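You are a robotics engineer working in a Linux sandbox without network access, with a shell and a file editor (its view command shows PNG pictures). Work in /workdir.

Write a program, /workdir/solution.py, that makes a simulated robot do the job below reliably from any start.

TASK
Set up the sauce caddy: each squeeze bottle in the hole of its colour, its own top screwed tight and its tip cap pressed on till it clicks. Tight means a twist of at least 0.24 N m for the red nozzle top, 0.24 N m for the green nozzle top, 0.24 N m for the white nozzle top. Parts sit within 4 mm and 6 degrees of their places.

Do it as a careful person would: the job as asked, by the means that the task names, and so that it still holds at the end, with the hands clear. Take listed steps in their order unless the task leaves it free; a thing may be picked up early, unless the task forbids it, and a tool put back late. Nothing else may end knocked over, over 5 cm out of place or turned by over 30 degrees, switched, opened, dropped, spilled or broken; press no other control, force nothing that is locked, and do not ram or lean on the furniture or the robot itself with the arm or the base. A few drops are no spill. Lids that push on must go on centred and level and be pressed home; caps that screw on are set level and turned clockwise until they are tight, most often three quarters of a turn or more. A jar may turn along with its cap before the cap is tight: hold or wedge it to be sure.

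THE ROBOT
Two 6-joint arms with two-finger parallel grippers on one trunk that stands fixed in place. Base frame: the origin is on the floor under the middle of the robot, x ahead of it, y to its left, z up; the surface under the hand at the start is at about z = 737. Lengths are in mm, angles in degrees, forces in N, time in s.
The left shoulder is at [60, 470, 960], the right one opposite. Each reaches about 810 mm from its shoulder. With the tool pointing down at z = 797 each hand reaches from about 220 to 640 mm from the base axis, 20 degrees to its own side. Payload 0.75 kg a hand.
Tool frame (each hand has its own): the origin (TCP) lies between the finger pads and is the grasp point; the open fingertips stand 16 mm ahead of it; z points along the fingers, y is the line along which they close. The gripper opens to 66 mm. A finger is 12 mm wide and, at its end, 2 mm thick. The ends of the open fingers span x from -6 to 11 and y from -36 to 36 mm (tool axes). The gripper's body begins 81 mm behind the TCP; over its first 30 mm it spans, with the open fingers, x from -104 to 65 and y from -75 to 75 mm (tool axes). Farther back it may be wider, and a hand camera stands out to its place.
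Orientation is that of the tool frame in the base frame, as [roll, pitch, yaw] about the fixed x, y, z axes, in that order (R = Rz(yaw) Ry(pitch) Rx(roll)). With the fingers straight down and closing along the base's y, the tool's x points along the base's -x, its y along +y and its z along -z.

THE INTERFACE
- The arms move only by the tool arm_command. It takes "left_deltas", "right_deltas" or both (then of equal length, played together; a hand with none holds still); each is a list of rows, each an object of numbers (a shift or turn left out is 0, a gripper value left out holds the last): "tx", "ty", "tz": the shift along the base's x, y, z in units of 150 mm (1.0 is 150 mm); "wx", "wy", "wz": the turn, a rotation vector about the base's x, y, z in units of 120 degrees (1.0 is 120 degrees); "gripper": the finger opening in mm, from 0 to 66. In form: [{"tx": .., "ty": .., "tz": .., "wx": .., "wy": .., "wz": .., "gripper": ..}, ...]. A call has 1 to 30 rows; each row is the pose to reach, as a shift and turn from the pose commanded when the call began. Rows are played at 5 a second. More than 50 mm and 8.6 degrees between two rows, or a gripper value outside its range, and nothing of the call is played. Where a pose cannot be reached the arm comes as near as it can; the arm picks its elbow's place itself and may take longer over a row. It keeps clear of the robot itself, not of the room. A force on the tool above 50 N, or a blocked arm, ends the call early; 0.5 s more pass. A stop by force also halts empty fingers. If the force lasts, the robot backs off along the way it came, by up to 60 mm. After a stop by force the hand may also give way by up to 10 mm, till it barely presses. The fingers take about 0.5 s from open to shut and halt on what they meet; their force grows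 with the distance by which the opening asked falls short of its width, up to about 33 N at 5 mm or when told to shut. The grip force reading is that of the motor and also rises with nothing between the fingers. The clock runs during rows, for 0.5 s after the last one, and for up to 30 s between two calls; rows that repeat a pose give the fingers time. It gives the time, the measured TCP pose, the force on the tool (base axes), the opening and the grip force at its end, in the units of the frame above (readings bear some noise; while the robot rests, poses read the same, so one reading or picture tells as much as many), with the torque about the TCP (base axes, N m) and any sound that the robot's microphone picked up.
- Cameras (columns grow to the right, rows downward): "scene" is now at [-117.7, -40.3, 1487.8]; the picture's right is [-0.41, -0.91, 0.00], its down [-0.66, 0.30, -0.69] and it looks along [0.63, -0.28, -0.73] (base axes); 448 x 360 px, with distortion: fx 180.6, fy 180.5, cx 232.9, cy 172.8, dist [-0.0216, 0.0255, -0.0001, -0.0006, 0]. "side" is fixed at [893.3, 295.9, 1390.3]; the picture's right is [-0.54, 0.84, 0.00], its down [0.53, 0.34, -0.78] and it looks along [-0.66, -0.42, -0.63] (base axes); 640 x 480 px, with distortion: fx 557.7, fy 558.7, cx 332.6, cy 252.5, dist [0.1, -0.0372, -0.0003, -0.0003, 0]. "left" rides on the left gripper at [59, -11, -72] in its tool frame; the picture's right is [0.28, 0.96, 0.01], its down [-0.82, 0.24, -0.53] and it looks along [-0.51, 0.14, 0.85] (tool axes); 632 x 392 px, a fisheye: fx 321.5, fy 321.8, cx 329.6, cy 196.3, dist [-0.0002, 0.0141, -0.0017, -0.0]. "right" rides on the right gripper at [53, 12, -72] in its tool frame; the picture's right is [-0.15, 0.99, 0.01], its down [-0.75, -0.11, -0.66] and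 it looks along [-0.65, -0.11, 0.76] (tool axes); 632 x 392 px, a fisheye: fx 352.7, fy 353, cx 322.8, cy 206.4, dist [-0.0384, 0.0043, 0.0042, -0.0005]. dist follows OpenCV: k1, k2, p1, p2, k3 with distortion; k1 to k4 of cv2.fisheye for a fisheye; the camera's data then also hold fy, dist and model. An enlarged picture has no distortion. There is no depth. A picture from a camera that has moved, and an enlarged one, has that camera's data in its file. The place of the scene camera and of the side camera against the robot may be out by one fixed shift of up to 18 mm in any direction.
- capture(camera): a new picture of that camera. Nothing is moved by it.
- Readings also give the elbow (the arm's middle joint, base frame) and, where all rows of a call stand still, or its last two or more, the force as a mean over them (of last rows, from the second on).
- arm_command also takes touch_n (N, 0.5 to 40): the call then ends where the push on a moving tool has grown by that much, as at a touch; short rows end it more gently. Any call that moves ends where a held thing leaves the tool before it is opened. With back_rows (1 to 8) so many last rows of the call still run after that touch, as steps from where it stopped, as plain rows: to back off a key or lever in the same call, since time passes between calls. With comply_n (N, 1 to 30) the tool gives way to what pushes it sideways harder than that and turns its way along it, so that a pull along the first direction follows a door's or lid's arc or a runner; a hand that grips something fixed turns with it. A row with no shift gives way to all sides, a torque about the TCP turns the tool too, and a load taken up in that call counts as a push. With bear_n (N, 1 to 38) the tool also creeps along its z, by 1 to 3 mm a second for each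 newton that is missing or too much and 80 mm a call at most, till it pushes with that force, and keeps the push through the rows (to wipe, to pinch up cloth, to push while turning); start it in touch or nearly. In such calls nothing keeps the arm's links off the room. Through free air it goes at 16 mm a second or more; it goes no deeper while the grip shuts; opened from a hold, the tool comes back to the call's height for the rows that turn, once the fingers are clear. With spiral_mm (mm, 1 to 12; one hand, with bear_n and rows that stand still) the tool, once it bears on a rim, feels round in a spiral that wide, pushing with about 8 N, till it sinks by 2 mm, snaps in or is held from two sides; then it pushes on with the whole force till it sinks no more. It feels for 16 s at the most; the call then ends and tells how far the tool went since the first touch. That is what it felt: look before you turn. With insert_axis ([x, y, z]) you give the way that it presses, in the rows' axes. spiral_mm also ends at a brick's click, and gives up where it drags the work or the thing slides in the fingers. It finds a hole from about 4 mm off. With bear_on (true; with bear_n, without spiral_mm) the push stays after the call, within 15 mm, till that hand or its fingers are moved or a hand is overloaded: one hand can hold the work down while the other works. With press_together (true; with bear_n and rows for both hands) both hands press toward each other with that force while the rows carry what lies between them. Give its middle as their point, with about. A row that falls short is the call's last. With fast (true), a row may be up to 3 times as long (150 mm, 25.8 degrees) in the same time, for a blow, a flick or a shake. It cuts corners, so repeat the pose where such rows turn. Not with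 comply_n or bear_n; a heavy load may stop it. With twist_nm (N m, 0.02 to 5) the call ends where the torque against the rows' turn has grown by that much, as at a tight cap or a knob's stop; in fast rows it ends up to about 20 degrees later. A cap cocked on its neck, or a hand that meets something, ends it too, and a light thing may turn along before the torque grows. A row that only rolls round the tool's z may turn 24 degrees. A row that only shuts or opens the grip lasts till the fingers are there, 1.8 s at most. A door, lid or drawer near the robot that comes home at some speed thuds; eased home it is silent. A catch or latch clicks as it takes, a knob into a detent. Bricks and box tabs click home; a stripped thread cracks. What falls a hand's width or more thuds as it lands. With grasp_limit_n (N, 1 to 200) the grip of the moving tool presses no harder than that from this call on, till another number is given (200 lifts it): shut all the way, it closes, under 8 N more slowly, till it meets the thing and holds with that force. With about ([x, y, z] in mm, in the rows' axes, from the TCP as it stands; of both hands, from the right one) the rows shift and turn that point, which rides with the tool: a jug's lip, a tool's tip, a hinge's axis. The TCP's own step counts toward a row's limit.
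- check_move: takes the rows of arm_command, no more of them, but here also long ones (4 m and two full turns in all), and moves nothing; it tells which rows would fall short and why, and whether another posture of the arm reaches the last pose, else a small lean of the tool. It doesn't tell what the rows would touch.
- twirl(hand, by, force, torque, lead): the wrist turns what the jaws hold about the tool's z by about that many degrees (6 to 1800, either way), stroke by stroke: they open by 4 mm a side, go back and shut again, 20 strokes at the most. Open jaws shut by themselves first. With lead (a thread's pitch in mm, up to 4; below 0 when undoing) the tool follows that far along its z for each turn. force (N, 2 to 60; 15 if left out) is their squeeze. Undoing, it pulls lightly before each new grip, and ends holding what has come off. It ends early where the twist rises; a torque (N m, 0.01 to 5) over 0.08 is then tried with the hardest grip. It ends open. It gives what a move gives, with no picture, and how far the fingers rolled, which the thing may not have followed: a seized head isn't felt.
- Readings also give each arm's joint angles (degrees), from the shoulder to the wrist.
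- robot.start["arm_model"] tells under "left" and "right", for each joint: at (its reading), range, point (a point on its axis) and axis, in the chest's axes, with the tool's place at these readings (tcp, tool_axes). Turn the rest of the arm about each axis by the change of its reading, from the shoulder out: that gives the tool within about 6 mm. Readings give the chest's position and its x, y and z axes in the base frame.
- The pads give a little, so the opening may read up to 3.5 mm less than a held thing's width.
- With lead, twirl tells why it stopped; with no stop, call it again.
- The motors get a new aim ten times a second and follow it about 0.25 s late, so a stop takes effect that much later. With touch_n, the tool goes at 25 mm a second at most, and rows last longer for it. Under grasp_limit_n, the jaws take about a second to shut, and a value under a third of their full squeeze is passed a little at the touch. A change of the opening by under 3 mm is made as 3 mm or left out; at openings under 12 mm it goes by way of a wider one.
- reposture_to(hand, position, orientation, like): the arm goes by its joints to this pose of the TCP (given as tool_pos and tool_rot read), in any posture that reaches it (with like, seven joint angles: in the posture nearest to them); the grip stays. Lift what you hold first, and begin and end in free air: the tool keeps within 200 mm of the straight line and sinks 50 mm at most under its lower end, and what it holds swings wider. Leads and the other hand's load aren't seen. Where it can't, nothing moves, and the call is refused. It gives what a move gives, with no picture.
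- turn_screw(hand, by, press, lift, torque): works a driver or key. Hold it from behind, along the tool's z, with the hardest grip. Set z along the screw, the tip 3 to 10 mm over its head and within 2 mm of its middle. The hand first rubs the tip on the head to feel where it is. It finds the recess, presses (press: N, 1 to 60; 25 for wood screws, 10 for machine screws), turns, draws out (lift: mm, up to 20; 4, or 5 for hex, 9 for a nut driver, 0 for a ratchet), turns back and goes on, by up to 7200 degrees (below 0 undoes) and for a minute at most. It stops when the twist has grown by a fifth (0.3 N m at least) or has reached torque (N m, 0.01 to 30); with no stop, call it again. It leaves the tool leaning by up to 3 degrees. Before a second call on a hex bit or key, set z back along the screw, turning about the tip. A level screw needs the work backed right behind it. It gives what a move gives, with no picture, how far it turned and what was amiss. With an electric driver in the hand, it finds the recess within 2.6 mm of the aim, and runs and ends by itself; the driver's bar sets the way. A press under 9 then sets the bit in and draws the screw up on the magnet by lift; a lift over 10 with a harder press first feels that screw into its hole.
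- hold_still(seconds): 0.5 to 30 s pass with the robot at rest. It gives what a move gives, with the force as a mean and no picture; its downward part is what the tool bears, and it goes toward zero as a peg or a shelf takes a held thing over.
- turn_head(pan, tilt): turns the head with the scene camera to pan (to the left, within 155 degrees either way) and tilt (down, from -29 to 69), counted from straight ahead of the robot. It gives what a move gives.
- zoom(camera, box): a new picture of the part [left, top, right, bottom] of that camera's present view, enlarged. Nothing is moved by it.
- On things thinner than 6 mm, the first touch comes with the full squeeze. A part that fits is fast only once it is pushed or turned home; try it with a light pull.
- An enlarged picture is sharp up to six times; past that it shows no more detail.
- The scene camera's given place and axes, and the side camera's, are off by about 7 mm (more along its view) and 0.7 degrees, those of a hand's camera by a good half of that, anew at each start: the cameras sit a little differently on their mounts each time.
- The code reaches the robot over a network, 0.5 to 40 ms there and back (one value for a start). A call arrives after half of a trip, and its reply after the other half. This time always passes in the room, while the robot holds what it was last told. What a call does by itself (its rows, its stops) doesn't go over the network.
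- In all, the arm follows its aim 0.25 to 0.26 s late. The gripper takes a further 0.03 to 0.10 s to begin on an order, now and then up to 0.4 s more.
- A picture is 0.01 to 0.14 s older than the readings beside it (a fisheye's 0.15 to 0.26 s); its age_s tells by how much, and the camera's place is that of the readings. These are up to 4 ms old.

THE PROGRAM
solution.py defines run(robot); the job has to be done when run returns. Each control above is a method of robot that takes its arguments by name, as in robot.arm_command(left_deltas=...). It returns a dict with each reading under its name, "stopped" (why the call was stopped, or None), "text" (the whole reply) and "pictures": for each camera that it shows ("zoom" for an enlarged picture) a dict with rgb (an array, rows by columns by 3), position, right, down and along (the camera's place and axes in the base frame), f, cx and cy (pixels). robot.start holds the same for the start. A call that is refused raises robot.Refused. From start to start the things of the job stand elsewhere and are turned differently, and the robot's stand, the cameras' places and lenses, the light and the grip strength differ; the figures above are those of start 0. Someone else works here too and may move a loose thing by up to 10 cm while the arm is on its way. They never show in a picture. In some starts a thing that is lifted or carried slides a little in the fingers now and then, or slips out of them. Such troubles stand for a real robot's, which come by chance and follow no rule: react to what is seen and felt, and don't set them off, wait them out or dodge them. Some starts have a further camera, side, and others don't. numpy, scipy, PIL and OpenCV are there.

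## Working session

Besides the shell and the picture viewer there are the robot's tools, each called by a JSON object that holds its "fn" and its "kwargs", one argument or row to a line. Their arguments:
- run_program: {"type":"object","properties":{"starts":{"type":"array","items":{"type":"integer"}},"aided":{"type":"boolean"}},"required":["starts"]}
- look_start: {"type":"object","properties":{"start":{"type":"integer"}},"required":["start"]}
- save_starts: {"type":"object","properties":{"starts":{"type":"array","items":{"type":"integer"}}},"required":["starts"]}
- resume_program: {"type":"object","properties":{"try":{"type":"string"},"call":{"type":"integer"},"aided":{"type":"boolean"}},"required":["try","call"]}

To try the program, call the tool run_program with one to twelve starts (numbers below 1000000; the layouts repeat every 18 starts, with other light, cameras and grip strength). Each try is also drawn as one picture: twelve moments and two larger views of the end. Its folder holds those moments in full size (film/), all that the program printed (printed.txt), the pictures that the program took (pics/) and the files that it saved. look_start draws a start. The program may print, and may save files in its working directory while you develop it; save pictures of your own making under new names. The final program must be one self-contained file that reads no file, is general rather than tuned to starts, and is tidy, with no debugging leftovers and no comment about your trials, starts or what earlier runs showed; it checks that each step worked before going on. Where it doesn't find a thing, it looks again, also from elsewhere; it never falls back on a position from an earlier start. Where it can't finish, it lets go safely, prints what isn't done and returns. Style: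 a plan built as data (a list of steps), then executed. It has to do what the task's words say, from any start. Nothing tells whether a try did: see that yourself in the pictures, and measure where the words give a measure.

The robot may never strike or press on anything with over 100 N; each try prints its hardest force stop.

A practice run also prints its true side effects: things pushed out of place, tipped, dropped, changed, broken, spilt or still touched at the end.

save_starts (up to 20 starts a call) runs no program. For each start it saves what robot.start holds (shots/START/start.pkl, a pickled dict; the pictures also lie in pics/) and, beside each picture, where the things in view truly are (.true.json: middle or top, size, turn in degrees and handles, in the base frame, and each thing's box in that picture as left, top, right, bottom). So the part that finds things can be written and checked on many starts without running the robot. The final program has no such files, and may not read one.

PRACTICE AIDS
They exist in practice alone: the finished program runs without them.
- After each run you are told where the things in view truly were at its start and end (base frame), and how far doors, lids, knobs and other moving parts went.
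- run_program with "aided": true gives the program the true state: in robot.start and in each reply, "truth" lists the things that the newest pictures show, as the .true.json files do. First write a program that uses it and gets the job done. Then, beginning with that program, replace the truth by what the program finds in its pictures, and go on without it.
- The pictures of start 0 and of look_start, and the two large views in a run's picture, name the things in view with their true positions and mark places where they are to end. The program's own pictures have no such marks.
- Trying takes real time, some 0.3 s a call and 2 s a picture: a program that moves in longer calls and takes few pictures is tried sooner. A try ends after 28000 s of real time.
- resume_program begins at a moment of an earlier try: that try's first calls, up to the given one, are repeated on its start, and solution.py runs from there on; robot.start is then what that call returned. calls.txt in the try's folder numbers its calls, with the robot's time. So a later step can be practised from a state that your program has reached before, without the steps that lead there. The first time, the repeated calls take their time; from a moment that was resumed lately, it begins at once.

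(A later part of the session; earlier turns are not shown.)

```bash
cd /workdir; cat dev/src/70_plan.py dev/src/75_survey.py dev/src/80_hand.py
```

```text
# ---------------------------------------------------------------- room to move

class Solid:
    """A box, or a cylinder about z, between two corners in some frame."""

    def __init__(self, frame, low, high, round_=False):
        self.pose = frame @ Pose(np.add(low, high) / 2)
        self.half, self.round = np.abs(np.subtract(high, low)) / 2, round_

    def distance(self, points):
        local = np.abs((points - self.pose.p) @ self.pose.R)
        over = local - self.half
        if self.round:
            over[..., 0], over[..., 1] = np.hypot(local[..., 0], local[..., 1]) - self.half[0], -1e3
        return np.linalg.norm(np.maximum(over, 0), axis=-1) + np.minimum(over.max(-1), 0)


def skin(low, high, spacing):
    """Points all over the surface of a box."""
    grid = np.array(list(product(*[np.linspace(a, b, int((b - a) / spacing) + 2) for a, b in zip(low, high)])))
    return grid[((grid == low) | (grid == high)).any(1)]


class Planner(Rig):
    """Finds postures and ways that keep the arms clear of everything."""
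    BODY = [((-42, -76, -120), (32, 76, -78)), ((-112, -24, -138), (-42, 24, -92)), ((32, -26, -110), (68, 26, -60)),
            ((-44, -48, -230), (44, 48, -120))]
    FOREARM = (-36, -40, -30), (36, 40, 300)
    BODY_POINTS, FOREARM_POINTS = np.vstack([skin(*box, 30) for box in BODY]), skin(*FOREARM, 45)
    FINGER_POINTS = np.linspace(Fingers.CORNERS[:-1], Fingers.CORNERS[1:], 3).reshape(-1, 3)

    def __init__(self, robot):
        super().__init__(robot)
        self.stand = [Solid(Pose(), (-400, -800, 0), (140, 800, 845))]
        self.stand += [Solid(Pose(arm.shoulder), (-90, -90, -200), (90, 90, 50), True) for arm in self.arms]
        self.furniture = [Solid(Pose(), (140, -900, 0), (1000, 900, TABLE_HEIGHT + 165))]
        self.chance, self.whim = np.random.default_rng(0), 0.0  # the whim varies the choices after a failure
        self.home = {arm: arm.postures(Pose([300, 430 * arm.sign, 1130], pointing(-10 * arm.sign, 0)))[0]
                     for arm in self.arms}

    def carried(self, thing, item):
        return thing is item or thing.parent is item or (isinstance(thing.parent, Thing)
                                                         and self.carried(thing.parent, item))

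    def arm_solids(self, arm, q, opening):
        _, fore, tool = (Pose(*link) for link in arm.links(q))
        solids = [Solid(tool, *box) for box in self.BODY] + [Solid(fore, *self.FOREARM)]
        for i, side in product(range(3), ([1, 1, 1], [1, -1, 1])):
            corners = (np.vstack(Fingers.CORNERS[i:i + 2]) + Y * opening / 2) * side
            solids.append(Solid(tool, corners.min(0), corners.max(0)))
        return solids

    def obstacles(self, arm, without=()):
        """All that the arm could run into, but for some things (with what they carry) or the other arm."""
        solids = self.stand + self.furniture
        for thing in self.things:
            if thing.known and not any(self.carried(thing, item) for item in (arm, *without)):
                solids += [Solid(self.pose(thing), *solid) for solid in thing.shape.solids]
        for other in self.arms:
            if other is not arm and other not in without:
                solids += self.arm_solids(other, self.posture(other), other.opening)
        return solids

    def load(self, arm):
        """Points on what the hand holds, in its own frame."""
        return np.vstack([np.zeros((0, 3))] + [(self.pose(arm).inv @ self.pose(thing))(thing.shape.hull)
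                                               for thing in self.things if thing.known and self.carried(thing, arm)])

    def room(self, arm, postures, solids, opening=None, load=()):
        """For each posture, how near the arm and its load come to any of the solids."""
        finger = self.FINGER_POINTS + Y * (arm.opening if opening is None else opening) / 2
        hand = np.vstack([self.BODY_POINTS, finger, finger * [1, -1, 1], np.reshape(load, (-1, 3))])
        _, fore, tool = arm.links(np.atleast_2d(postures))
        points = np.concatenate([local @ R.transpose(0, 2, 1) + p[:, None]
                                 for local, (p, R) in ((hand, tool), (self.FOREARM_POINTS, fore))], 1)
        least = np.full(len(points), 60.0)
        for solid in solids:
            near = solid.distance(tool[0] - 90 * tool[1][..., 2]) < 330
            near |= solid.distance(fore[0] + 150 * fore[1][..., 2]) < 230
            if near.any():
                least[near] = np.minimum(least[near], solid.distance(points[near]).min(1))
        return least

    def options(self, arm, pose, margin=6.0):
        """The usable postures for a pose, each with a measure of how awkward it is."""
        return [(q, max(0, 22 - abs(q[4])) + max(0, abs(q[3]) - 60) / 8 + max(0, abs(q[5]) - 100) / 15
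                 + max(0, 42 - q[2]) / 2)
                for q in arm.postures(pose, margin) if abs(q[3]) < 110 and abs(q[4]) > 10]

    def route(self, arm, goal, wanted=30.0):
        """Postures on a way to the goal that keeps `wanted` clear, or as nearly as its ends allow."""
        start, solids, load = self.posture(arm), self.obstacles(arm), self.load(arm)
        ends = self.room(arm, [start, goal], solids, load=load)
        rise = np.array([0, -1, 0, 0, 1, 0])
        ways = [[start + a * rise, goal + b * rise]
                for a, b in sorted(product((0, 7, 15, 25), repeat=2), key=sum)]
        ways += [[start + a * rise, self.home[arm], goal + b * rise] for a, b in product((0, 10, 25), repeat=2)]
        ways += [[q + self.chance.normal(size=6) * [10, 8, 12, 10, 15, 15] + 12 * rise for q in (start, goal)]
                 for _ in range(60)]
        best = -math.inf, None
        for vias in ways:
            path = [start]
            for q in [np.clip(q, arm.LOW + 15, arm.HIGH - 15) if np.abs(q - start).max() * np.abs(q - goal).max() > 0
                      else q for q in vias] + [goal]:
                count = math.ceil(np.abs((q - path[-1]) / [2.5, 2.5, 3.5, 6, 6, 7]).max())
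                path += list(np.linspace(path[-1], q, count + 1)[1:])
            tcp = arm.links(path)[2][0]
            needed = np.minimum(wanted, np.minimum(*[end - 3 + 0.15 * np.linalg.norm(tcp - tcp[i], axis=1)
                                                     for end, i in zip(ends, (0, -1))]))
            spare = ((self.room(arm, path, solids, load=load) - needed) / np.maximum(needed, 6)).min()
            best = max(best, (spare, path), key=lambda item: item[0])
            if spare >= 0:
                break
        if best[0] < -0.5:
            raise Trouble(f"the {arm.side} arm finds no clear way")
        return best[1][1:] or [goal]

    def travel(self, arm, goal):
        reply = self.follow(arm, self.route(arm, goal))
        if np.abs(self.posture(arm) - goal).max() > 12 and not reply["stopped"]:
            q = goal - self.error(arm)
            reply = self.call("reposture_to", hand=arm.side, position=list(arm.tool(q).p),
                              orientation=to_angles(arm.tool(q).R), like=list(np.insert(q * arm.signs, 2, 0)))
            arm.lead = np.zeros(6)
        if not reply["stopped"] and 5 < norm(self.pose(arm).p - arm.tool(goal).p) < 50:
            reply = self.follow(arm, [goal])
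        if reply["stopped"] or norm(self.pose(arm).p - arm.tool(goal).p) > 25:
            raise Trouble(f"the {arm.side} arm was held up on its way")

    def park(self, arm):
        if np.abs(self.posture(arm) - self.home[arm]).max() > 8:
            self.travel(arm, self.home[arm])

    def choose(self, arm, candidates, solids, opening, least=3.0, load=(), near=None):
        """Of (cost, poses in a row) the cheapest that can be passed with room to spare: (cost, postures) or None."""
        ranked = []
        for cost, poses in candidates:
            for q, awkward in self.options(arm, poses[0]):
                detour = 0 if near is None else np.abs(q - near).sum() / 25
                ranked.append((cost + awkward + detour + self.whim * self.chance.random(), q, poses))
        best = None
        for cost, q, poses in sorted(ranked, key=lambda item: item[0]):
            if best and cost >= best[0]:
                break
            row = [q]
            for pose in poses[1:]:
                row.append(arm.nearest(pose, row[-1], 5))
                if row[-1] is None or np.abs(row[-1] - row[-2]).max() > 50:
                    break
            else:
                between = np.linspace(row[:-1] or row, row[1:] or row, 4).reshape(-1, 6)
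                room = self.room(arm, between, solids, opening, load).min()
                cost += max(0, least + 12 - room) * 1.5 + sum(max(0, 42 - q[2]) / 2 for q in row[1:2])
                if room >= least and (not best or cost < best[0]):
                    best = cost, row
        return best


# ---------------------------------------------------------------- keeping track of the things

Kit = namedtuple("Kit", "bottle top cap")


class Surveyor(Planner):
    """Finds the things, first from afar and then from near."""

    def __init__(self, robot):
        super().__init__(robot)
        self.board, self.caddy, self.holes = None, Thing("caddy", CADDY), {}
        self.kits = {colour: Kit(Thing(f"{colour} bottle", BOTTLE, colour), Thing(f"{colour} top", TOP, colour),
                                 Thing(f"{colour} cap", CAP, colour)) for colour in COLOURS}
        self.things = [self.caddy] + [thing for things in zip(*self.kits.values()) for thing in things]

    def middle(self, thing):
        return self.pose(thing)(thing.shape.middle)

    def panorama(self, pan=0.0, tilt=52.0):
        self.call("turn_head", pan=pan, tilt=tilt)
        self.head = View(self.robot.capture(camera="scene")["pictures"]["scene"])
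        points = np.array(list(product((320, 570), (-390, 0, 390), [self.pose(self.floor).p[2] + 20])))
        return View.stitched([self.picture(None, point, 0.25 * norm(point - self.head.eye)) for point in points])

    def survey(self):
        """Looks at everything with the scene camera, and seeks afresh what has left its place."""
        view = self.panorama()
        if self.board is None:
            self.furnish(view)
        for thing in self.things:
            if not thing.fastened and not (thing.known and self.confirm(view, thing)):
                self.seek(view, thing)
        self.furnish(view)
        return view

    def furnish(self, view):
        """Sets up the table, the board and the space behind it, where the leaflet may stand."""
        view.pose, floor = self.camera(view.arm), self.pose(self.floor)
        board = find_board(view, floor.p[2]) or self.board
        if board is None:
            raise Trouble("the board is not in sight")
        self.board = board = floor @ Pose((floor.inv(board.p)) * [1, 1, 0], rz(heading(board.R[:, 0])))
        self.furniture = [Solid(board, (-2000, -230, -100), (2000, 1000, -BOARD[2] - 5)),
                          Solid(board, (-BOARD[0], -BOARD[1], -50), (*BOARD[:2], -5))]
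        back = board @ Pose([0, BOARD[1] + 20, -BOARD[2]], axis_turn(1, 2, -20))
        walls = [Solid(back, (x, 0, 0), (x + 70, 200, 300)) for x in range(-350, 350, 70)]
        self.furniture += [wall for wall in walls
                           if all(wall.distance(self.middle(thing)) > 20 for thing in self.things if thing.known)]

    def confirm(self, view, thing):
        """Whether a wide picture shows a thing where it should be."""
        view.pose = self.camera(view.arm)
        part = view.part(self.middle(thing), thing.shape.reach + 40)
        self.unsettle(thing, 1, 0.5)
        return part and self.check(part, thing)

    def seek(self, view, thing):
        """Looks for a thing all over a wide picture; gives whether it is there."""
        view.pose = self.camera(view.arm)
        if thing is self.caddy:
            fit = find_caddy(view, self.board)
            if fit is None or fit.score < 0.55:
                return False
            self.holes = dict(zip(label_colours(view, fit.pose), CADDY.HOLES))
            middle = view.on_plane(view.project(fit.pose(CADDY.middle)), self.board.p[2] + CADDY.PLATE)
            pose, spread = Pose(middle - CADDY.middle, rz(heading(fit.pose.R[:, 0]))), [40, 40, 0.5, 0.1, 0.1, 4]
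        else:
            others = [(other.shape, self.pose(other)) for other in self.things
                      if other.known and not self.carried(other, thing) and (other.shape, thing.shape) != (CADDY, BOTTLE)]
            merit, fit = 0, None
            for leans in RESTS[thing.shape]:
                if merit < (0.5 if thing.shape is BOTTLE else 0.35):
                    merit, fit = max((merit, fit), find_part(view, thing.shape, thing.colour, leans, self.board, others),
                                     key=lambda item: item[0])
            if merit < (0.45 if thing.known else 0.22):
                return False
            pose, spread = self.rest_of(view, thing.shape, fit.pose)
        self.place(thing, self.floor, self.pose(self.floor).inv @ pose, spread)
        thing.inspected = False
        part = view.part(self.middle(thing), thing.shape.reach + 12)
        if not (part and self.check(part, thing, least=0.3, spread=4)):
            self.place(thing, self.floor, self.pose(self.floor).inv @ pose, np.minimum(spread, [8, 8, 8, 20, 20, 20]))
        return True

    def rest_of(self, view, shape, seen):
        """How a part that was seen from afar lies on what is below it, and how surely."""
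        lean = min(sum(RESTS[shape], []), key=lambda lean: abs(lean - angle(seen.axis, Z)))
        R, middle = rz(heading(seen.axis)) @ ry(lean), seen(shape.middle)
        for _ in range(3):
            pose = resting(shape, R, support(self.board, middle))
            middle = view.on_plane(view.project(seen(shape.middle)), pose(shape.middle)[2])
        if abs((np.abs(self.board.inv(middle)[:2]) - BOARD[:2]).max()) < 14:
            return pose, [40, 40, 5, 8, 8, 20]
        return pose, [40, 40, 1, 1, 1, 20]

    def face(self, arm, point, distances, headings, rolls, clear):
        """Takes an arm's camera to where it sees a point; gives whether it could."""
        ahead, candidates = heading(point - arm.shoulder), []
        for far, off, roll, tilt in product(distances, headings, rolls, range(0, 70, 10)):
            R = pointing(ahead + off, tilt, roll)
            cost = tilt / 10 + abs(off - headings[0]) / 10 + (far - distances[0]) / 20
            candidates.append((cost, [Pose(point - R @ (arm.mount.p + far * unit([-0.4, 0, 1])), R)]))
        way = self.choose(arm, candidates, self.obstacles(arm), 66, clear, near=self.posture(arm))
        if way:
            self.travel(arm, way[1][0])
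        return bool(way)

    def calibrate(self, arm):
        """Learns an arm's errors from its own fingers and from views of the caddy."""
        self.park(self.other(arm))
        self.grip(arm, 40)
        seen, fingers = 0, False
        for off, roll in (0, 180), (-35, -80), (35, 80), (0, 0), (-20, 130), (20, -130):
            if seen < 3 and self.face(arm, self.middle(self.caddy), (280, 340, 400), (off, off - 15, off + 15), [roll], 45):
                seen += bool(self.sight(arm, self.caddy))
                fingers = fingers or self.sight_fingers(arm)
        if seen < 2:
            self.caddy.known = False
            raise Trouble(f"the {arm.side} camera doesn't find the caddy")

    def search(self, thing):
        """Looks for a thing from above, place by place, with the hands' cameras."""
        for along in sorted((-300, -100, 100, 300), key=lambda along: along * (1 if thing.shape is BOTTLE else -1)):
            point = self.board([along, 0, 0])
            arm = min(self.arms, key=lambda arm: norm(point - arm.shoulder))
            self.park(self.other(arm))
            if self.face(arm, point, (330, 380), (0, -30, 30), (0, 180), 45) and self.seek(self.picture(arm), thing):
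                return
        raise Trouble(f"the {thing.name} is nowhere to be seen")

    def inspect(self, thing):
        """Finds from near how a part lies, and for a cap which of its ends is open."""
        arm = min(self.arms, key=lambda arm: norm(self.middle(thing) - arm.shoulder))
        self.park(self.other(arm))
        self.grip(arm, 66)
        if not self.face(arm, self.middle(thing), (170, 210, 260), (0, -30, 30, -60, 60), (0, 180), 25):
            raise Trouble(f"the {thing.name} is out of reach")
        view = self.picture(arm, self.middle(thing), thing.shape.reach + 15)
        pose, doubt = self.pose(thing), np.diag([16, 16, 9, 25, 25, 100])
        lying = angle(pose.axis, Z) > 45
        choices = [[rz(a + b) for b in range(0, 90, 15)] for a in range(0, 360, 90)] if lying else [None]
        fit = max((locate(view, thing.shape, thing.colour, pose, doubt, self.covers(thing), turns)
                   for turns in choices), key=lambda fit: fit.score * min(1, fit.count / 40))
        self.place(thing, self.floor, self.pose(self.floor).inv @ fit.pose, [4, 4, 2, 3, 3, 3])
        if not self.check(view, thing):
            self.lose(thing)
        thing.inspected = True

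    def find_again(self, arm, thing, shift=1.5, tilt=1.0):
        """Measures a thing that should not have moved much."""
        for slack in 1, 4:
            self.unsettle(thing, slack * shift, slack * tilt)
            if self.sight(arm, thing):
                return
        self.lose(thing)

    def lose(self, thing):
        thing.known = thing.fastened or isinstance(thing.parent, Arm)
        raise Trouble(f"the {thing.name} is not where it should be")


# ---------------------------------------------------------------- taking and putting

Grip = namedtuple("Grip", "heights tilts point opening width force")
GRIPS = {BOTTLE: Grip((98, 85, 70), (40, 20, 55, 70, 82, 0), (1.5, 0, 0), 66, 51, 20),
         TOP: Grip((8,), (0, 20, 35, 60, 85), (3, 0, 10), 62, 44, 18),
         CAP: Grip((10,), (90, 75, 60, 45), (3.2, 0, 10), 28, 13, 25)}
TIPS = Fingers.CORNERS[-1]


def spins(pose, hold, step=10):
    """The tool poses that hold a round thing in one way, all about its axis."""
    level = pose @ Pose(R=rz(heading(-pose.R[2])))
    return [level @ Pose(R=rz(spin)) @ hold for spin in range(0, 360, step)]


def lowest_tip(tool, opening):
    tips = TIPS + Y * opening / 2
    return tool(np.r_[tips, tips * [1, -1, 1]])[:, 2].min()


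def ground(height):
    return Solid(Pose(), (-3000, -3000, 0), (3000, 3000, height - 3))


def backed(tool, distance):
    return tool + -distance * tool.axis


class Handler(Planner):
    """Takes things and puts them on their seats."""

    def hull(self, thing):
        """Points on a thing and on what it carries, in its own frame."""
        return np.vstack([(self.pose(thing).inv @ self.pose(part))(part.shape.hull)
                          for part in self.things if part.known and self.carried(part, thing)])

    def holds(self, thing):
        """The ways to hold a thing, as (cost, tool in the thing's frame)."""
        grip, hull = GRIPS[thing.shape], self.hull(thing)
        for (i, height), (j, tilt), roll in product(enumerate(grip.heights), enumerate(grip.tilts), (0, 180)):
            hold = Pose(height * Z, pointing(0, tilt, roll)) @ Pose(np.negative(grip.point))
            if min(Solid(hold, *box).distance(hull).min() for box in self.BODY) > 8:
                yield i + 3 * j, hold

    def reach_for(self, arm, thing, hold, pose=None, solids=None):
        """The best way to come up to a thing, close on it and lift it: (cost, postures) or None."""
        pose, opening = pose or self.pose(thing), GRIPS[thing.shape].opening
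        floor, candidates = underside(thing.shape, pose), []
        for tool in spins(pose, hold):
            short = max(0, floor + 1.2 - lowest_tip(tool, opening))
            if short < -4 * tool.axis[2] + 1e-6:
                tool = backed(tool, short / max(-tool.axis[2], 0.1))
                candidates.append((3 * short + 40 * abs(tool.R[2, 1]),
                                   [backed(tool, 25 + 1.5 * thing.shape.radius), tool, tool + 25 * Z]))
        return self.choose(arm, candidates, (solids or self.obstacles(arm, [thing])) + [ground(floor)], opening)

    def bring_to(self, arm, thing, hold, seat, depth, solids, floor=None, near=None):
        """The best way to bring a held thing over its seat, lower it and draw back: (cost, postures) or None."""
        opening, candidates = GRIPS[thing.shape].opening, []
        for tool in spins(seat, hold):
            away = backed(tool, 20 + 1.5 * thing.shape.radius) + 12 * Z
            candidates.append((0, [tool + (depth + 25) * seat.axis, tool, away]))
        return self.choose(arm, candidates, solids, opening, near=near)

    def take(self, arm, thing, postures):
        """Closes the hand on a thing, by way of the postures that `reach_for` gave."""
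        grip, planned = GRIPS[thing.shape], self.pose(thing)
        self.grip(arm, grip.opening)
        self.travel(arm, postures[0])
        self.find_again(arm, thing)
        now, middle = self.pose(thing), thing.shape.middle
        if norm(now(middle) - planned(middle)) > 15:
            raise Trouble(f"the {thing.name} is not where it was")
        goal = arm.tool(postures[1]).turned(swing(planned.axis, now.axis), planned(middle)) + (now(middle) - planned(middle))
        goal = goal + max(0, underside(thing.shape, now) + 1.2 - lowest_tip(goal, grip.opening)) * Z
        self.glide(arm, backed(goal, 3), step=10)
        self.settle(arm, goal, 1.0, 1.2, 1.5)
        self.relax(arm)
        self.grip(arm, 0, grasp_limit_n=grip.force)
        self.hand_over(thing, arm, 1.5, 3)
        self.expect_held(arm, thing)

    def find_again(self, arm, thing, shift=1.5, tilt=1.0):
        self.unsettle(thing, shift, tilt)
        if not self.sight(arm, thing):
            self.unsettle(thing, 3 * shift, 3 * tilt)
            if not self.sight(arm, thing):
                raise Trouble(f"the {thing.name} is not where it was")

    def expect_held(self, arm, thing):
        if abs(arm.opening - GRIPS[thing.shape].width) > 4.5:
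            raise Trouble(f"the {thing.name} is not in the hand")

    def carrying(self, thing, place, axis):
        """The tool pose that brings a held thing's origin to a place and its axis into a direction."""
        pose = self.pose(thing)
        return self.pose(thing.parent).turned(swing(pose.axis, axis), pose.p) + (place - pose.p)
```

```bash
cd /workdir; cat dev/src/dbg.py dev/mock.py dev/util.py; ls dev; cat dev/e16.py; cat dev/xlib.py
```

```text
# ---- dev only
import pickle, time
np.set_printoptions(precision=2, suppress=True, linewidth=200)
class Logged:
    def __init__(s, robot):
        s.robot, s.start, s.Refused = robot, robot.start, robot.Refused; s.state = {}; s.truth = {}; s.n = 0; s.rec('start', {}, robot.start)
    def rec(s, name, kw, r):
        s.state.update({k: v for k, v in r.items() if k.startswith(('left', 'right', 'time'))})
        s.truth.update({t['name']: t for t in r.get('truth') or []}); s.last_truth = {t['name']: t for t in r.get('truth') or []}
        d = {k: v for k, v in r.items() if k != 'pictures'}
        d['pictures'] = {c: {k: (cv2.imencode('.png', v[..., ::-1])[1] if k == 'rgb' else v) for k, v in p.items()} for c, p in r.get('pictures', {}).items()}
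        d['state'] = dict(s.state)
        with open('log.pkl', 'ab') as f: pickle.dump((name, kw, d), f)
    def __getattr__(s, name):
        def f(**kw):
            s.n += 1; r = getattr(s.robot, name)(**kw); s.rec(name, kw, r)
            ex = [l for l in r['text'].split('\n') if l and not l.startswith(('left_', 'right_', 'chest', 'head', 'time_s', 'left joints', 'right joints'))] if name not in ('zoom', 'capture') else []
            if r.get('stopped') or ex: LOG('  #%d' % s.n, name, r.get('stopped'), ex)
            return r
        return f
def LOG(*a):
    with open('log.txt', 'a') as f: print(*a, file=f)
_locate, _observe, _measure = locate, Belief.observe, Rig.measure
DBG = {}
def locate(*a):
    DBG['args'] = a; DBG['fit'] = _locate(*a); return DBG['fit']
def observe(s, *a):
    DBG['surprise'] = _observe(s, *a); return DBG['surprise']
Belief.observe = observe
def measure(s, view, shape, colour, where, *a, **k):
    DBG['surprise'] = -1; t0 = time.process_time(); r = _measure(s, view, shape, colour, where, *a, **k); f = DBG['fit']; guess = DBG['args'][3]
    DBG['k'] = DBG.get('k', 0) + 1; nm = next((t.name for t in s.things if t.shape is shape and t.colour == colour), type(shape).__name__)
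    im = np.ascontiguousarray(view.rgb[..., ::-1])
    for pose, col, rad in ((guess, (255, 100, 0), 6), (f.pose, (0, 255, 255) if r else (0, 0, 255), 10)):
        px = view.trace(shape.contour(pose, view.eye), DBG['args'][5])[1]
        for u in px[view.shows(px)]: cv2.circle(im, (int(u[0] * 8), int(u[1] * 8)), rad, col, -1, cv2.LINE_AA, 3)
    txt = 'v%03d #%d %s %s %s %.2f n%d s%.1f' % (DBG['k'], s.robot.n, view.arm.side if view.arm else 'scene', nm, 'ok' if r else 'FAIL', f.score, f.count, DBG['surprise'])
    cv2.putText(im, txt, (4, 20), 0, .6, (0, 0, 0), 4); cv2.putText(im, txt, (4, 20), 0, .6, (255, 255, 0), 1); cv2.imwrite('v%03d.jpg' % DBG['k'], im)
    with open('fits.pkl', 'ab') as fh:
        pickle.dump(dict(k=DBG['k'], n=s.robot.n, name=nm, colour=colour, cam=(view.pose.p, view.pose.R), guess=(guess.p, guess.R), fit=(f.pose.p, f.pose.R), doubt=DBG['args'][4], score=f.score, ok=bool(r),
                         covers=[(next((n for n, v in globals().items() if v is sh), getattr(sh,'opening',None)), p.p, p.R) for sh, p in DBG['args'][5]], turns=DBG['args'][6],
                         shape=next((n for n, v in globals().items() if v is shape), None)), fh)
    LOG('   ', txt, 'moved', centred(shape, guess).gap(centred(shape, f.pose)).round(1), 'd%.0f' % norm(f.pose(shape.middle) - view.eye), '%.1fs' % (time.process_time() - t0))
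    return r
Rig.measure = measure

_settle=Rig.settle
def settle(s,arm,pose,across,along,tilt,axis=None,point=(0,0,0),tries=6):
    n0=s.robot.n; g0=(s.pose(arm)@Pose(point)).gap(pose@Pose(point)); r=_settle(s,arm,pose,across,along,tilt,axis,point,tries)
    LOG('    settle',arm.side,(across,along,tilt),g0[:3].round(1),'->',(s.pose(arm)@Pose(point)).gap(pose@Pose(point)).round(1),'in',s.robot.n-n0,'miss %.1f'%r); return r
Rig.settle=settle
import io, base64, zlib, copy
def _ids(): return {id(v):k for k,v in globals().items() if isinstance(v,(Lathe,Caddy)) or (isinstance(v,type) and v.__module__==Pose.__module__)}
def dump(rig,*more):
    ids=_ids()
    class Pk(pickle.Pickler):
        def persistent_id(s,o): return 'robot' if isinstance(o,Logged) else 'none' if isinstance(o,np.ndarray) and o.size>60000 else ids.get(id(o))
    b=io.BytesIO(); Pk(b).dump((rig,rig.robot.n,rig.robot.truth,DBG.get('k',0))+more); open('ck_%d.txt'%rig.robot.n,'w').write('CK=%r\n'%base64.b64encode(zlib.compress(b.getvalue())))
    LOG('checkpoint',rig.robot.n)
def restore(robot):
    rb=Logged(robot)
    class Up(pickle.Unpickler):
        def persistent_load(s,k): return rb if k=='robot' else None if k=='none' else globals()[k]
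    rig,rb.n,rb.truth,DBG['k'],*more=Up(io.BytesIO(zlib.decompress(base64.b64decode(CK)))).load(); return (rig,*more)
"""kinematic dry run: python3 dev/mock.py START  (no pictures; every sighting succeeds)"""
import sys,os,pickle,json,glob,numpy as np,time
s=int(sys.argv[1]); os.makedirs('/tmp/mock',exist_ok=True); src=open('/workdir/solution.py').read(); os.chdir('/tmp/mock')
for f in glob.glob('*'): os.remove(f)
G={}; exec(compile(src,'/workdir/solution.py','exec'),G); globals().update({k:v for k,v in G.items() if not k.startswith('__')})
st=pickle.load(open(f'/workdir/shots/{s}/start.pkl','rb')); T={}
for f in glob.glob(f'/workdir/shots/{s}/pics/*.true.json'):
    d=json.load(open(f)); T.update({t['name']:t for t in (d if isinstance(d,list) else d.get('things',d))})
st['truth']=list(T.values())
class Fake:
    class Refused(Exception): pass
    def __init__(s): s.start=st; s.r={k:v for k,v in st.items() if k not in('pictures','truth')}; s.r['text']=''; s.r['stopped']=None; s.arms={h:Arm(h,st) for h in('left','right')}; s.q={h:a.q for h,a in s.arms.items()}
    def arm_command(s,**kw):
        for h,a in s.arms.items():
            P0=a.tool(s.q[h]); last=np.zeros(6); rows=kw.get(h+'_deltas',[]); assert len(rows)<=30
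            for row in rows:
                d=np.array([row.get(k,0) for k in('tx','ty','tz','wx','wy','wz')])*np.repeat([150,120],3); g=P0.nudged(last).gap(P0.nudged(d)); last=d
                assert norm(g[:3])<=50 and (norm(g[3:])<=8.6 or norm(g[:3])<1e-6),g
                q=a.nearest(P0.nudged(d),s.q[h],0); s.q[h]=s.q[h] if q is None else q
                if 'gripper' in row: s.r[h+'_grip_width']=row['gripper']
            P=a.tool(s.q[h]); s.r[h+'_tool_pos']=list(P.p); s.r[h+'_tool_rot']=to_angles(P.R); s.r[h+'_joint angles']=list(np.insert(s.q[h]*a.signs,2,0))
        return dict(s.r)
    def __getattr__(s,n): return lambda **kw: dict(s.r,pictures={'zoom':st['pictures']['scene']})
Arm.softness=lambda s,q:(np.zeros(6),np.zeros(6))
Rig.sight=lambda s,*a,**k:True; Rig.sight_fingers=lambda s,*a,**k:True; G['snap']=lambda *a:None
t=time.time(); G['run'](Fake()); print('done %.1fs'%(time.time()-t))
import pickle,sys,glob,time,os
from scipy.optimize import least_squares
for _f in sorted(glob.glob('/workdir/dev/src/[1-8][0-9]_*.py')): exec(compile(open(_f).read(),_f,'exec'))
np.set_printoptions(precision=2,suppress=True,linewidth=200)
def load(run,start='*',pics=True):
    d=glob.glob(f'/workdir/runs/{int(run):03d}_start{start}')[0]; out=[]
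    with open(d+'/log.pkl','rb') as f:
        while True:
            try: n,kw,r=pickle.load(f)
            except EOFError: break
            if pics:
                for p in r.get('pictures',{}).values(): p['rgb']=cv2.imdecode(p['rgb'],1)[...,::-1].copy()
            out.append((n,kw,r))
    return out
SG={'left':np.array([-1,1,1,-1,1,-1.]),'right':np.ones(6)}
def rpose(st,h): return Pose(st[h+'_tool_pos'],from_angles(*st[h+'_tool_rot']))
def rq(st,h): return np.delete(np.array(st[h+'_joint angles']),2)*SG[h]
def tpose(truth,name):
    t=next(t for t in truth if t['name']==name); c=np.array(t['centre'])
    return Pose(c-[0,0,t['size'][2]/2],rz(t['yaw']))
def draw(v,shape,pose,im=None,col=(0,255,255),covers=(),r=8):
    im=np.ascontiguousarray(v.rgb[...,::-1]) if im is None else im
    px=v.trace(shape.contour(pose,v.eye),covers)[1]
    for u in px[v.shows(px)]: cv2.circle(im,(int(round(u[0]*8)),int(round(u[1]*8))),r,col,-1,cv2.LINE_AA,3)
    return im
def label(im,s,y=16): cv2.putText(im,s,(4,y),0,.55,(0,0,0),3); cv2.putText(im,s,(4,y),0,.55,(255,255,0),1); return im
def sheet(ims,cols,w,out='/workdir/dev/m.png'):
    ims=[cv2.resize(a,(w,int(a.shape[0]*w/a.shape[1])),interpolation=cv2.INTER_AREA) for a in ims]; rows=[]
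    for i in range(0,len(ims),cols):
        r=ims[i:i+cols]; c=np.zeros((max(a.shape[0] for a in r),w*cols,3),np.uint8)
        for j,a in enumerate(r): c[:a.shape[0],j*w:j*w+w]=a
        rows.append(c)
    cv2.imwrite(out,np.vstack(rows))
def fits(run,start='*'):
    """[(record, View)] of all measured fits of a run"""
    d=glob.glob(f'/workdir/runs/{int(run):03d}_start{start}')[0]; L=load(run,start); out=[]
    with open(d+'/fits.pkl','rb') as f:
        while True:
            try: out.append(pickle.load(f))
            except EOFError: break
    pics=[i for i,(n,kw,r) in enumerate(L) if n in('zoom','capture')]
    first=min(r['n'] for r in out); calls=[l.split() for l in open(d+'/calls.txt')]; off=len(calls)-(len(L)-1)
    res=[]
    for r in out:
        i=r.get('pn',r['n'])-off; P=L[i][2].get('pictures')
        if P: res.append((r,View(list(P.values())[0],Pose(*r['cam'])),L[i][2]))
    return res
a1.py
a10.py
a2.py
a3.py
a4.py
a5.py
a6.py
a7.py
a8.py
a9.py
armdata.pkl
build.sh
c1.py
c2.py
c3.py
c4.py
c5.py
cad0.py
e1.py
e10.py
e11.py
e12.py
e13.py
e14.py
e15.py
e16.py
e17.py
e2.py
e3.py
e4.py
e5.py
e6.py
e7.py
e8.py
e9.py
f1.py
fing.py
fing2.py
fing3.py
geo.py
lay.py
lay2.py
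m.png
m2.png
mock.py
mont.py
mounts.py
pnp.py
s1.py
s2.py
s3.py
sag.pkl
scene0.png
scene1.png
side0.png
side1.png
src
util.py
xlib.py
def run(robot):
    rig,T,arm=restore(robot); bot=T['red','bottle']; cad=T['caddy']
    hole=lambda:rig.pose(cad)@Pose(CADDY.HOLES[0]); rel=lambda:(hole().inv@rig.pose(bot))
    rig.grip(arm,0,grasp_limit_n=200); rig.glide(arm,rig.pose(arm)+6*Z)
    for off in([0,0],[2.5,0],[0,2.5],[-2.5,0],[0,-2.5],[2,2],[-2,-2]):
        u=-unit(rig.pose(arm).axis*[1,1,0]); o=hole()([*off,0])
        G=lambda d,h,t:rig.carrying(bot,o+d*u+h*Z,unit(Z+math.tan(math.radians(t))*u))
        rig.glide(arm,G(-4,8,6),step=5); rig.settle(arm,G(-4,6,6),1.2,2,1.5,Z,rig.belief[bot].p,2); a=rel().p
        q=rig.posture(arm); path=[]
        for w in[(-4,2,6),(-4,-2,6),(-4,-3,6),(-2,-3.5,6),(0,-4,6),(1.5,-5,6),(3,-6,5.5),(2.5,-8,4),(1.5,-11,2),(0,-14,0)]:
            q=arm.nearest(G(*w),q); path.append(q)
        rig.follow(arm,path); LOG('off',off,a,'->',rel().p,rel().axis.round(3)); show(rig,arm); err(rig,bot); err(rig,cad)
        rig.glide(arm,rig.pose(arm)+(12-rel().p[2])*Z,step=5); rig.unsettle(bot,.3,1); rig.sight(arm,bot)

NAMES={'bottle':('%s squeeze bottle',BOTTLE),'top':('%s nozzle top',TOP),'cap':('%s tip cap',CAP)}
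def from_truth(t,shape):
    c=np.array(t['centre'],float)
    R=rz(t['yaw'])@ry(90) if shape is CAP else rz(t['yaw'])
    return Pose(c-R@[0,0,t['size'][2]/2],R)
def setup(robot):
    rig=Planner(Logged(robot)); T={}
    for c in('red','green','white'):
        for k,(n,sh) in NAMES.items(): T[c,k]=Thing(n%c,sh,c)
    T['caddy']=Thing('wooden sauce caddy',CADDY); rig.things=list(T.values())
    for t in rig.things:
        if t.name in rig.robot.truth: rig.place(t,from_truth(rig.robot.truth[t.name],t.shape),3,1.5,.6)
    b=rig.robot.truth['yellow drying board']; B=Pose(np.array(b['centre'])+[0,0,5],rz(b['yaw'])); rig.board=B
    rig.fixtures+=[Solid(B,(-2000,-210,-100),(2000,1000,-10)),Solid(B,(-420,-150,-50),(420,150,-2)),Solid(B@Pose([0,172,-10],axis_turn(1,2,-20)),(-340,0,0),(340,200,300))]
    return rig,T
def jmove(rig,arm,pose,q=None,**kw):
    q0=rig.posture(arm); q=arm.nearest(pose,q0) if q is None else q
    n=int(max(np.abs(q-q0).max()/5,norm(arm.tool(q).p-arm.tool(q0).p)/30))+2; t=np.arange(1,n+1)/n; t=.5*t+.25*(1-np.cos(np.pi*t))
    return rig.follow(arm,[q0+s*(q-q0) for s in t],**kw)
def show(rig,arm,tag=''):
    st=rig.robot.state; h=arm.side; P=rig.pose(arm)
    LOG(tag,'#%d'%rig.robot.n,h,'p',P.p.round(1),'z',P.axis.round(3),'F',st[h+'_force'],'T',st[h+'_torque'],'g',st[h+'_grip_width'],st[h+'_grip_force'])
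def cal(rig,arm): LOG('cal',arm.side,rig.belief[arm,'error'],np.sqrt(np.diag(rig.belief.cov))[rig.belief.slots[arm,'error']],'mount',Pose().gap(rig.belief[arm,'mount']))

def calibrate(rig,T):
    for arm in rig.arms: jmove(rig,arm,None,rig.home[arm])
    for arm in rig.arms:
        rig.travel(arm,arm.postures(Pose([330,300*arm.sign,1020],pointing(0,0)))[0]); rig.grip(arm,40); rig.sight_fingers(arm); rig.grip(arm,66)
        c=rig.pose(T['caddy'])(CADDY.middle); az=heading(c-arm.shoulder)
        for daz,roll in[(0,180),(-35,-80),(35,80)]:
            cands=[]
            for tilt,d,far in product(range(10,70,10),(0,-15,15),(280,340)):
                R=pointing(az+daz+d,tilt,roll); cands.append((tilt/10+abs(d)/10+far/100,[Pose(c-R@(arm.mount.p+far*unit([-.4,0,1])),R)]))
            b=rig.choose(arm,cands,rig.obstacles(arm),66,45)
            if b: rig.travel(arm,b[1][0]); rig.sight(arm,T['caddy'])
        cal(rig,arm); rig.park(arm)
def err(rig,thing,tag=''):
    t=rig.robot.last_truth.get(thing.name); P=rig.pose(thing)
    LOG(tag,thing.name,'est',P(thing.shape.middle).round(1),'axis',P.axis.round(3),'true',t and (t['centre'],t['tilt'],t['yaw']))
def pick(rig,arm,thing,R,at,opening,force,back=60,dx=1.5):
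    G=lambda:Pose(rig.pose(thing)(at)-R@[dx,0,0],R)
    rig.grip(arm,opening); rig.travel(arm,rig.options(arm,G()+(-back*R[:,2]))[0][0]); rig.sight(arm,thing); err(rig,thing,'pre')
    rig.glide(arm,G()+(-3*R[:,2])); rig.settle(arm,G(),.8,1.5,1)
    rig.relax(arm); rig.grip(arm,0,grasp_limit_n=force); show(rig,arm,'closed'); rig.hand_over(thing,arm,2,2)
def inhand(rig,thing): P=rig.belief[thing]; LOG('inhand',thing.name,'middle',P(thing.shape.middle),'axis',P.axis.round(3))
def tool_for(rig,thing,p,axis=Z):
    """tool pose that puts the held thing's origin at p with its axis along axis"""
    P=rig.pose(thing); return rig.pose(thing.parent).turned(swing(P.axis,axis),P.p)+(p-P.p)
def snap(rig,point,radius,name):
    for cam in('side','scene'):
        pic=rig.robot.start['pictures'].get(cam)
        if pic is None: continue
        v=View(pic) if cam=='side' else rig.head; u=v.project(point); h=max(radius*v.scale(point),v.size[0]/12)
        try: z=rig.robot.zoom(camera=cam,box=[int(x) for x in(u[0]-h,u[1]-h*.78,u[0]+h,u[1]+h*.78)])['pictures']['zoom']; cv2.imwrite('s_%s_%s.jpg'%(name,cam),z['rgb'][...,::-1]); return
        except Exception as e: LOG('snap',e)
def roll(rig,arm,deg,step=15,wait=1,**kw):
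    z=arm.tool(arm.aim).axis; n=int(math.ceil(abs(deg)/step)); before=arm.q[5]
    r=rig.command(arm,[np.r_[0,0,0,z*deg*min((i+1)/n,1)] for i in range(n+wait)],**kw)
    if r['stopped']: arm.lead=arm.softness(arm.q)[0]
    return r,arm.q[5]-before
```

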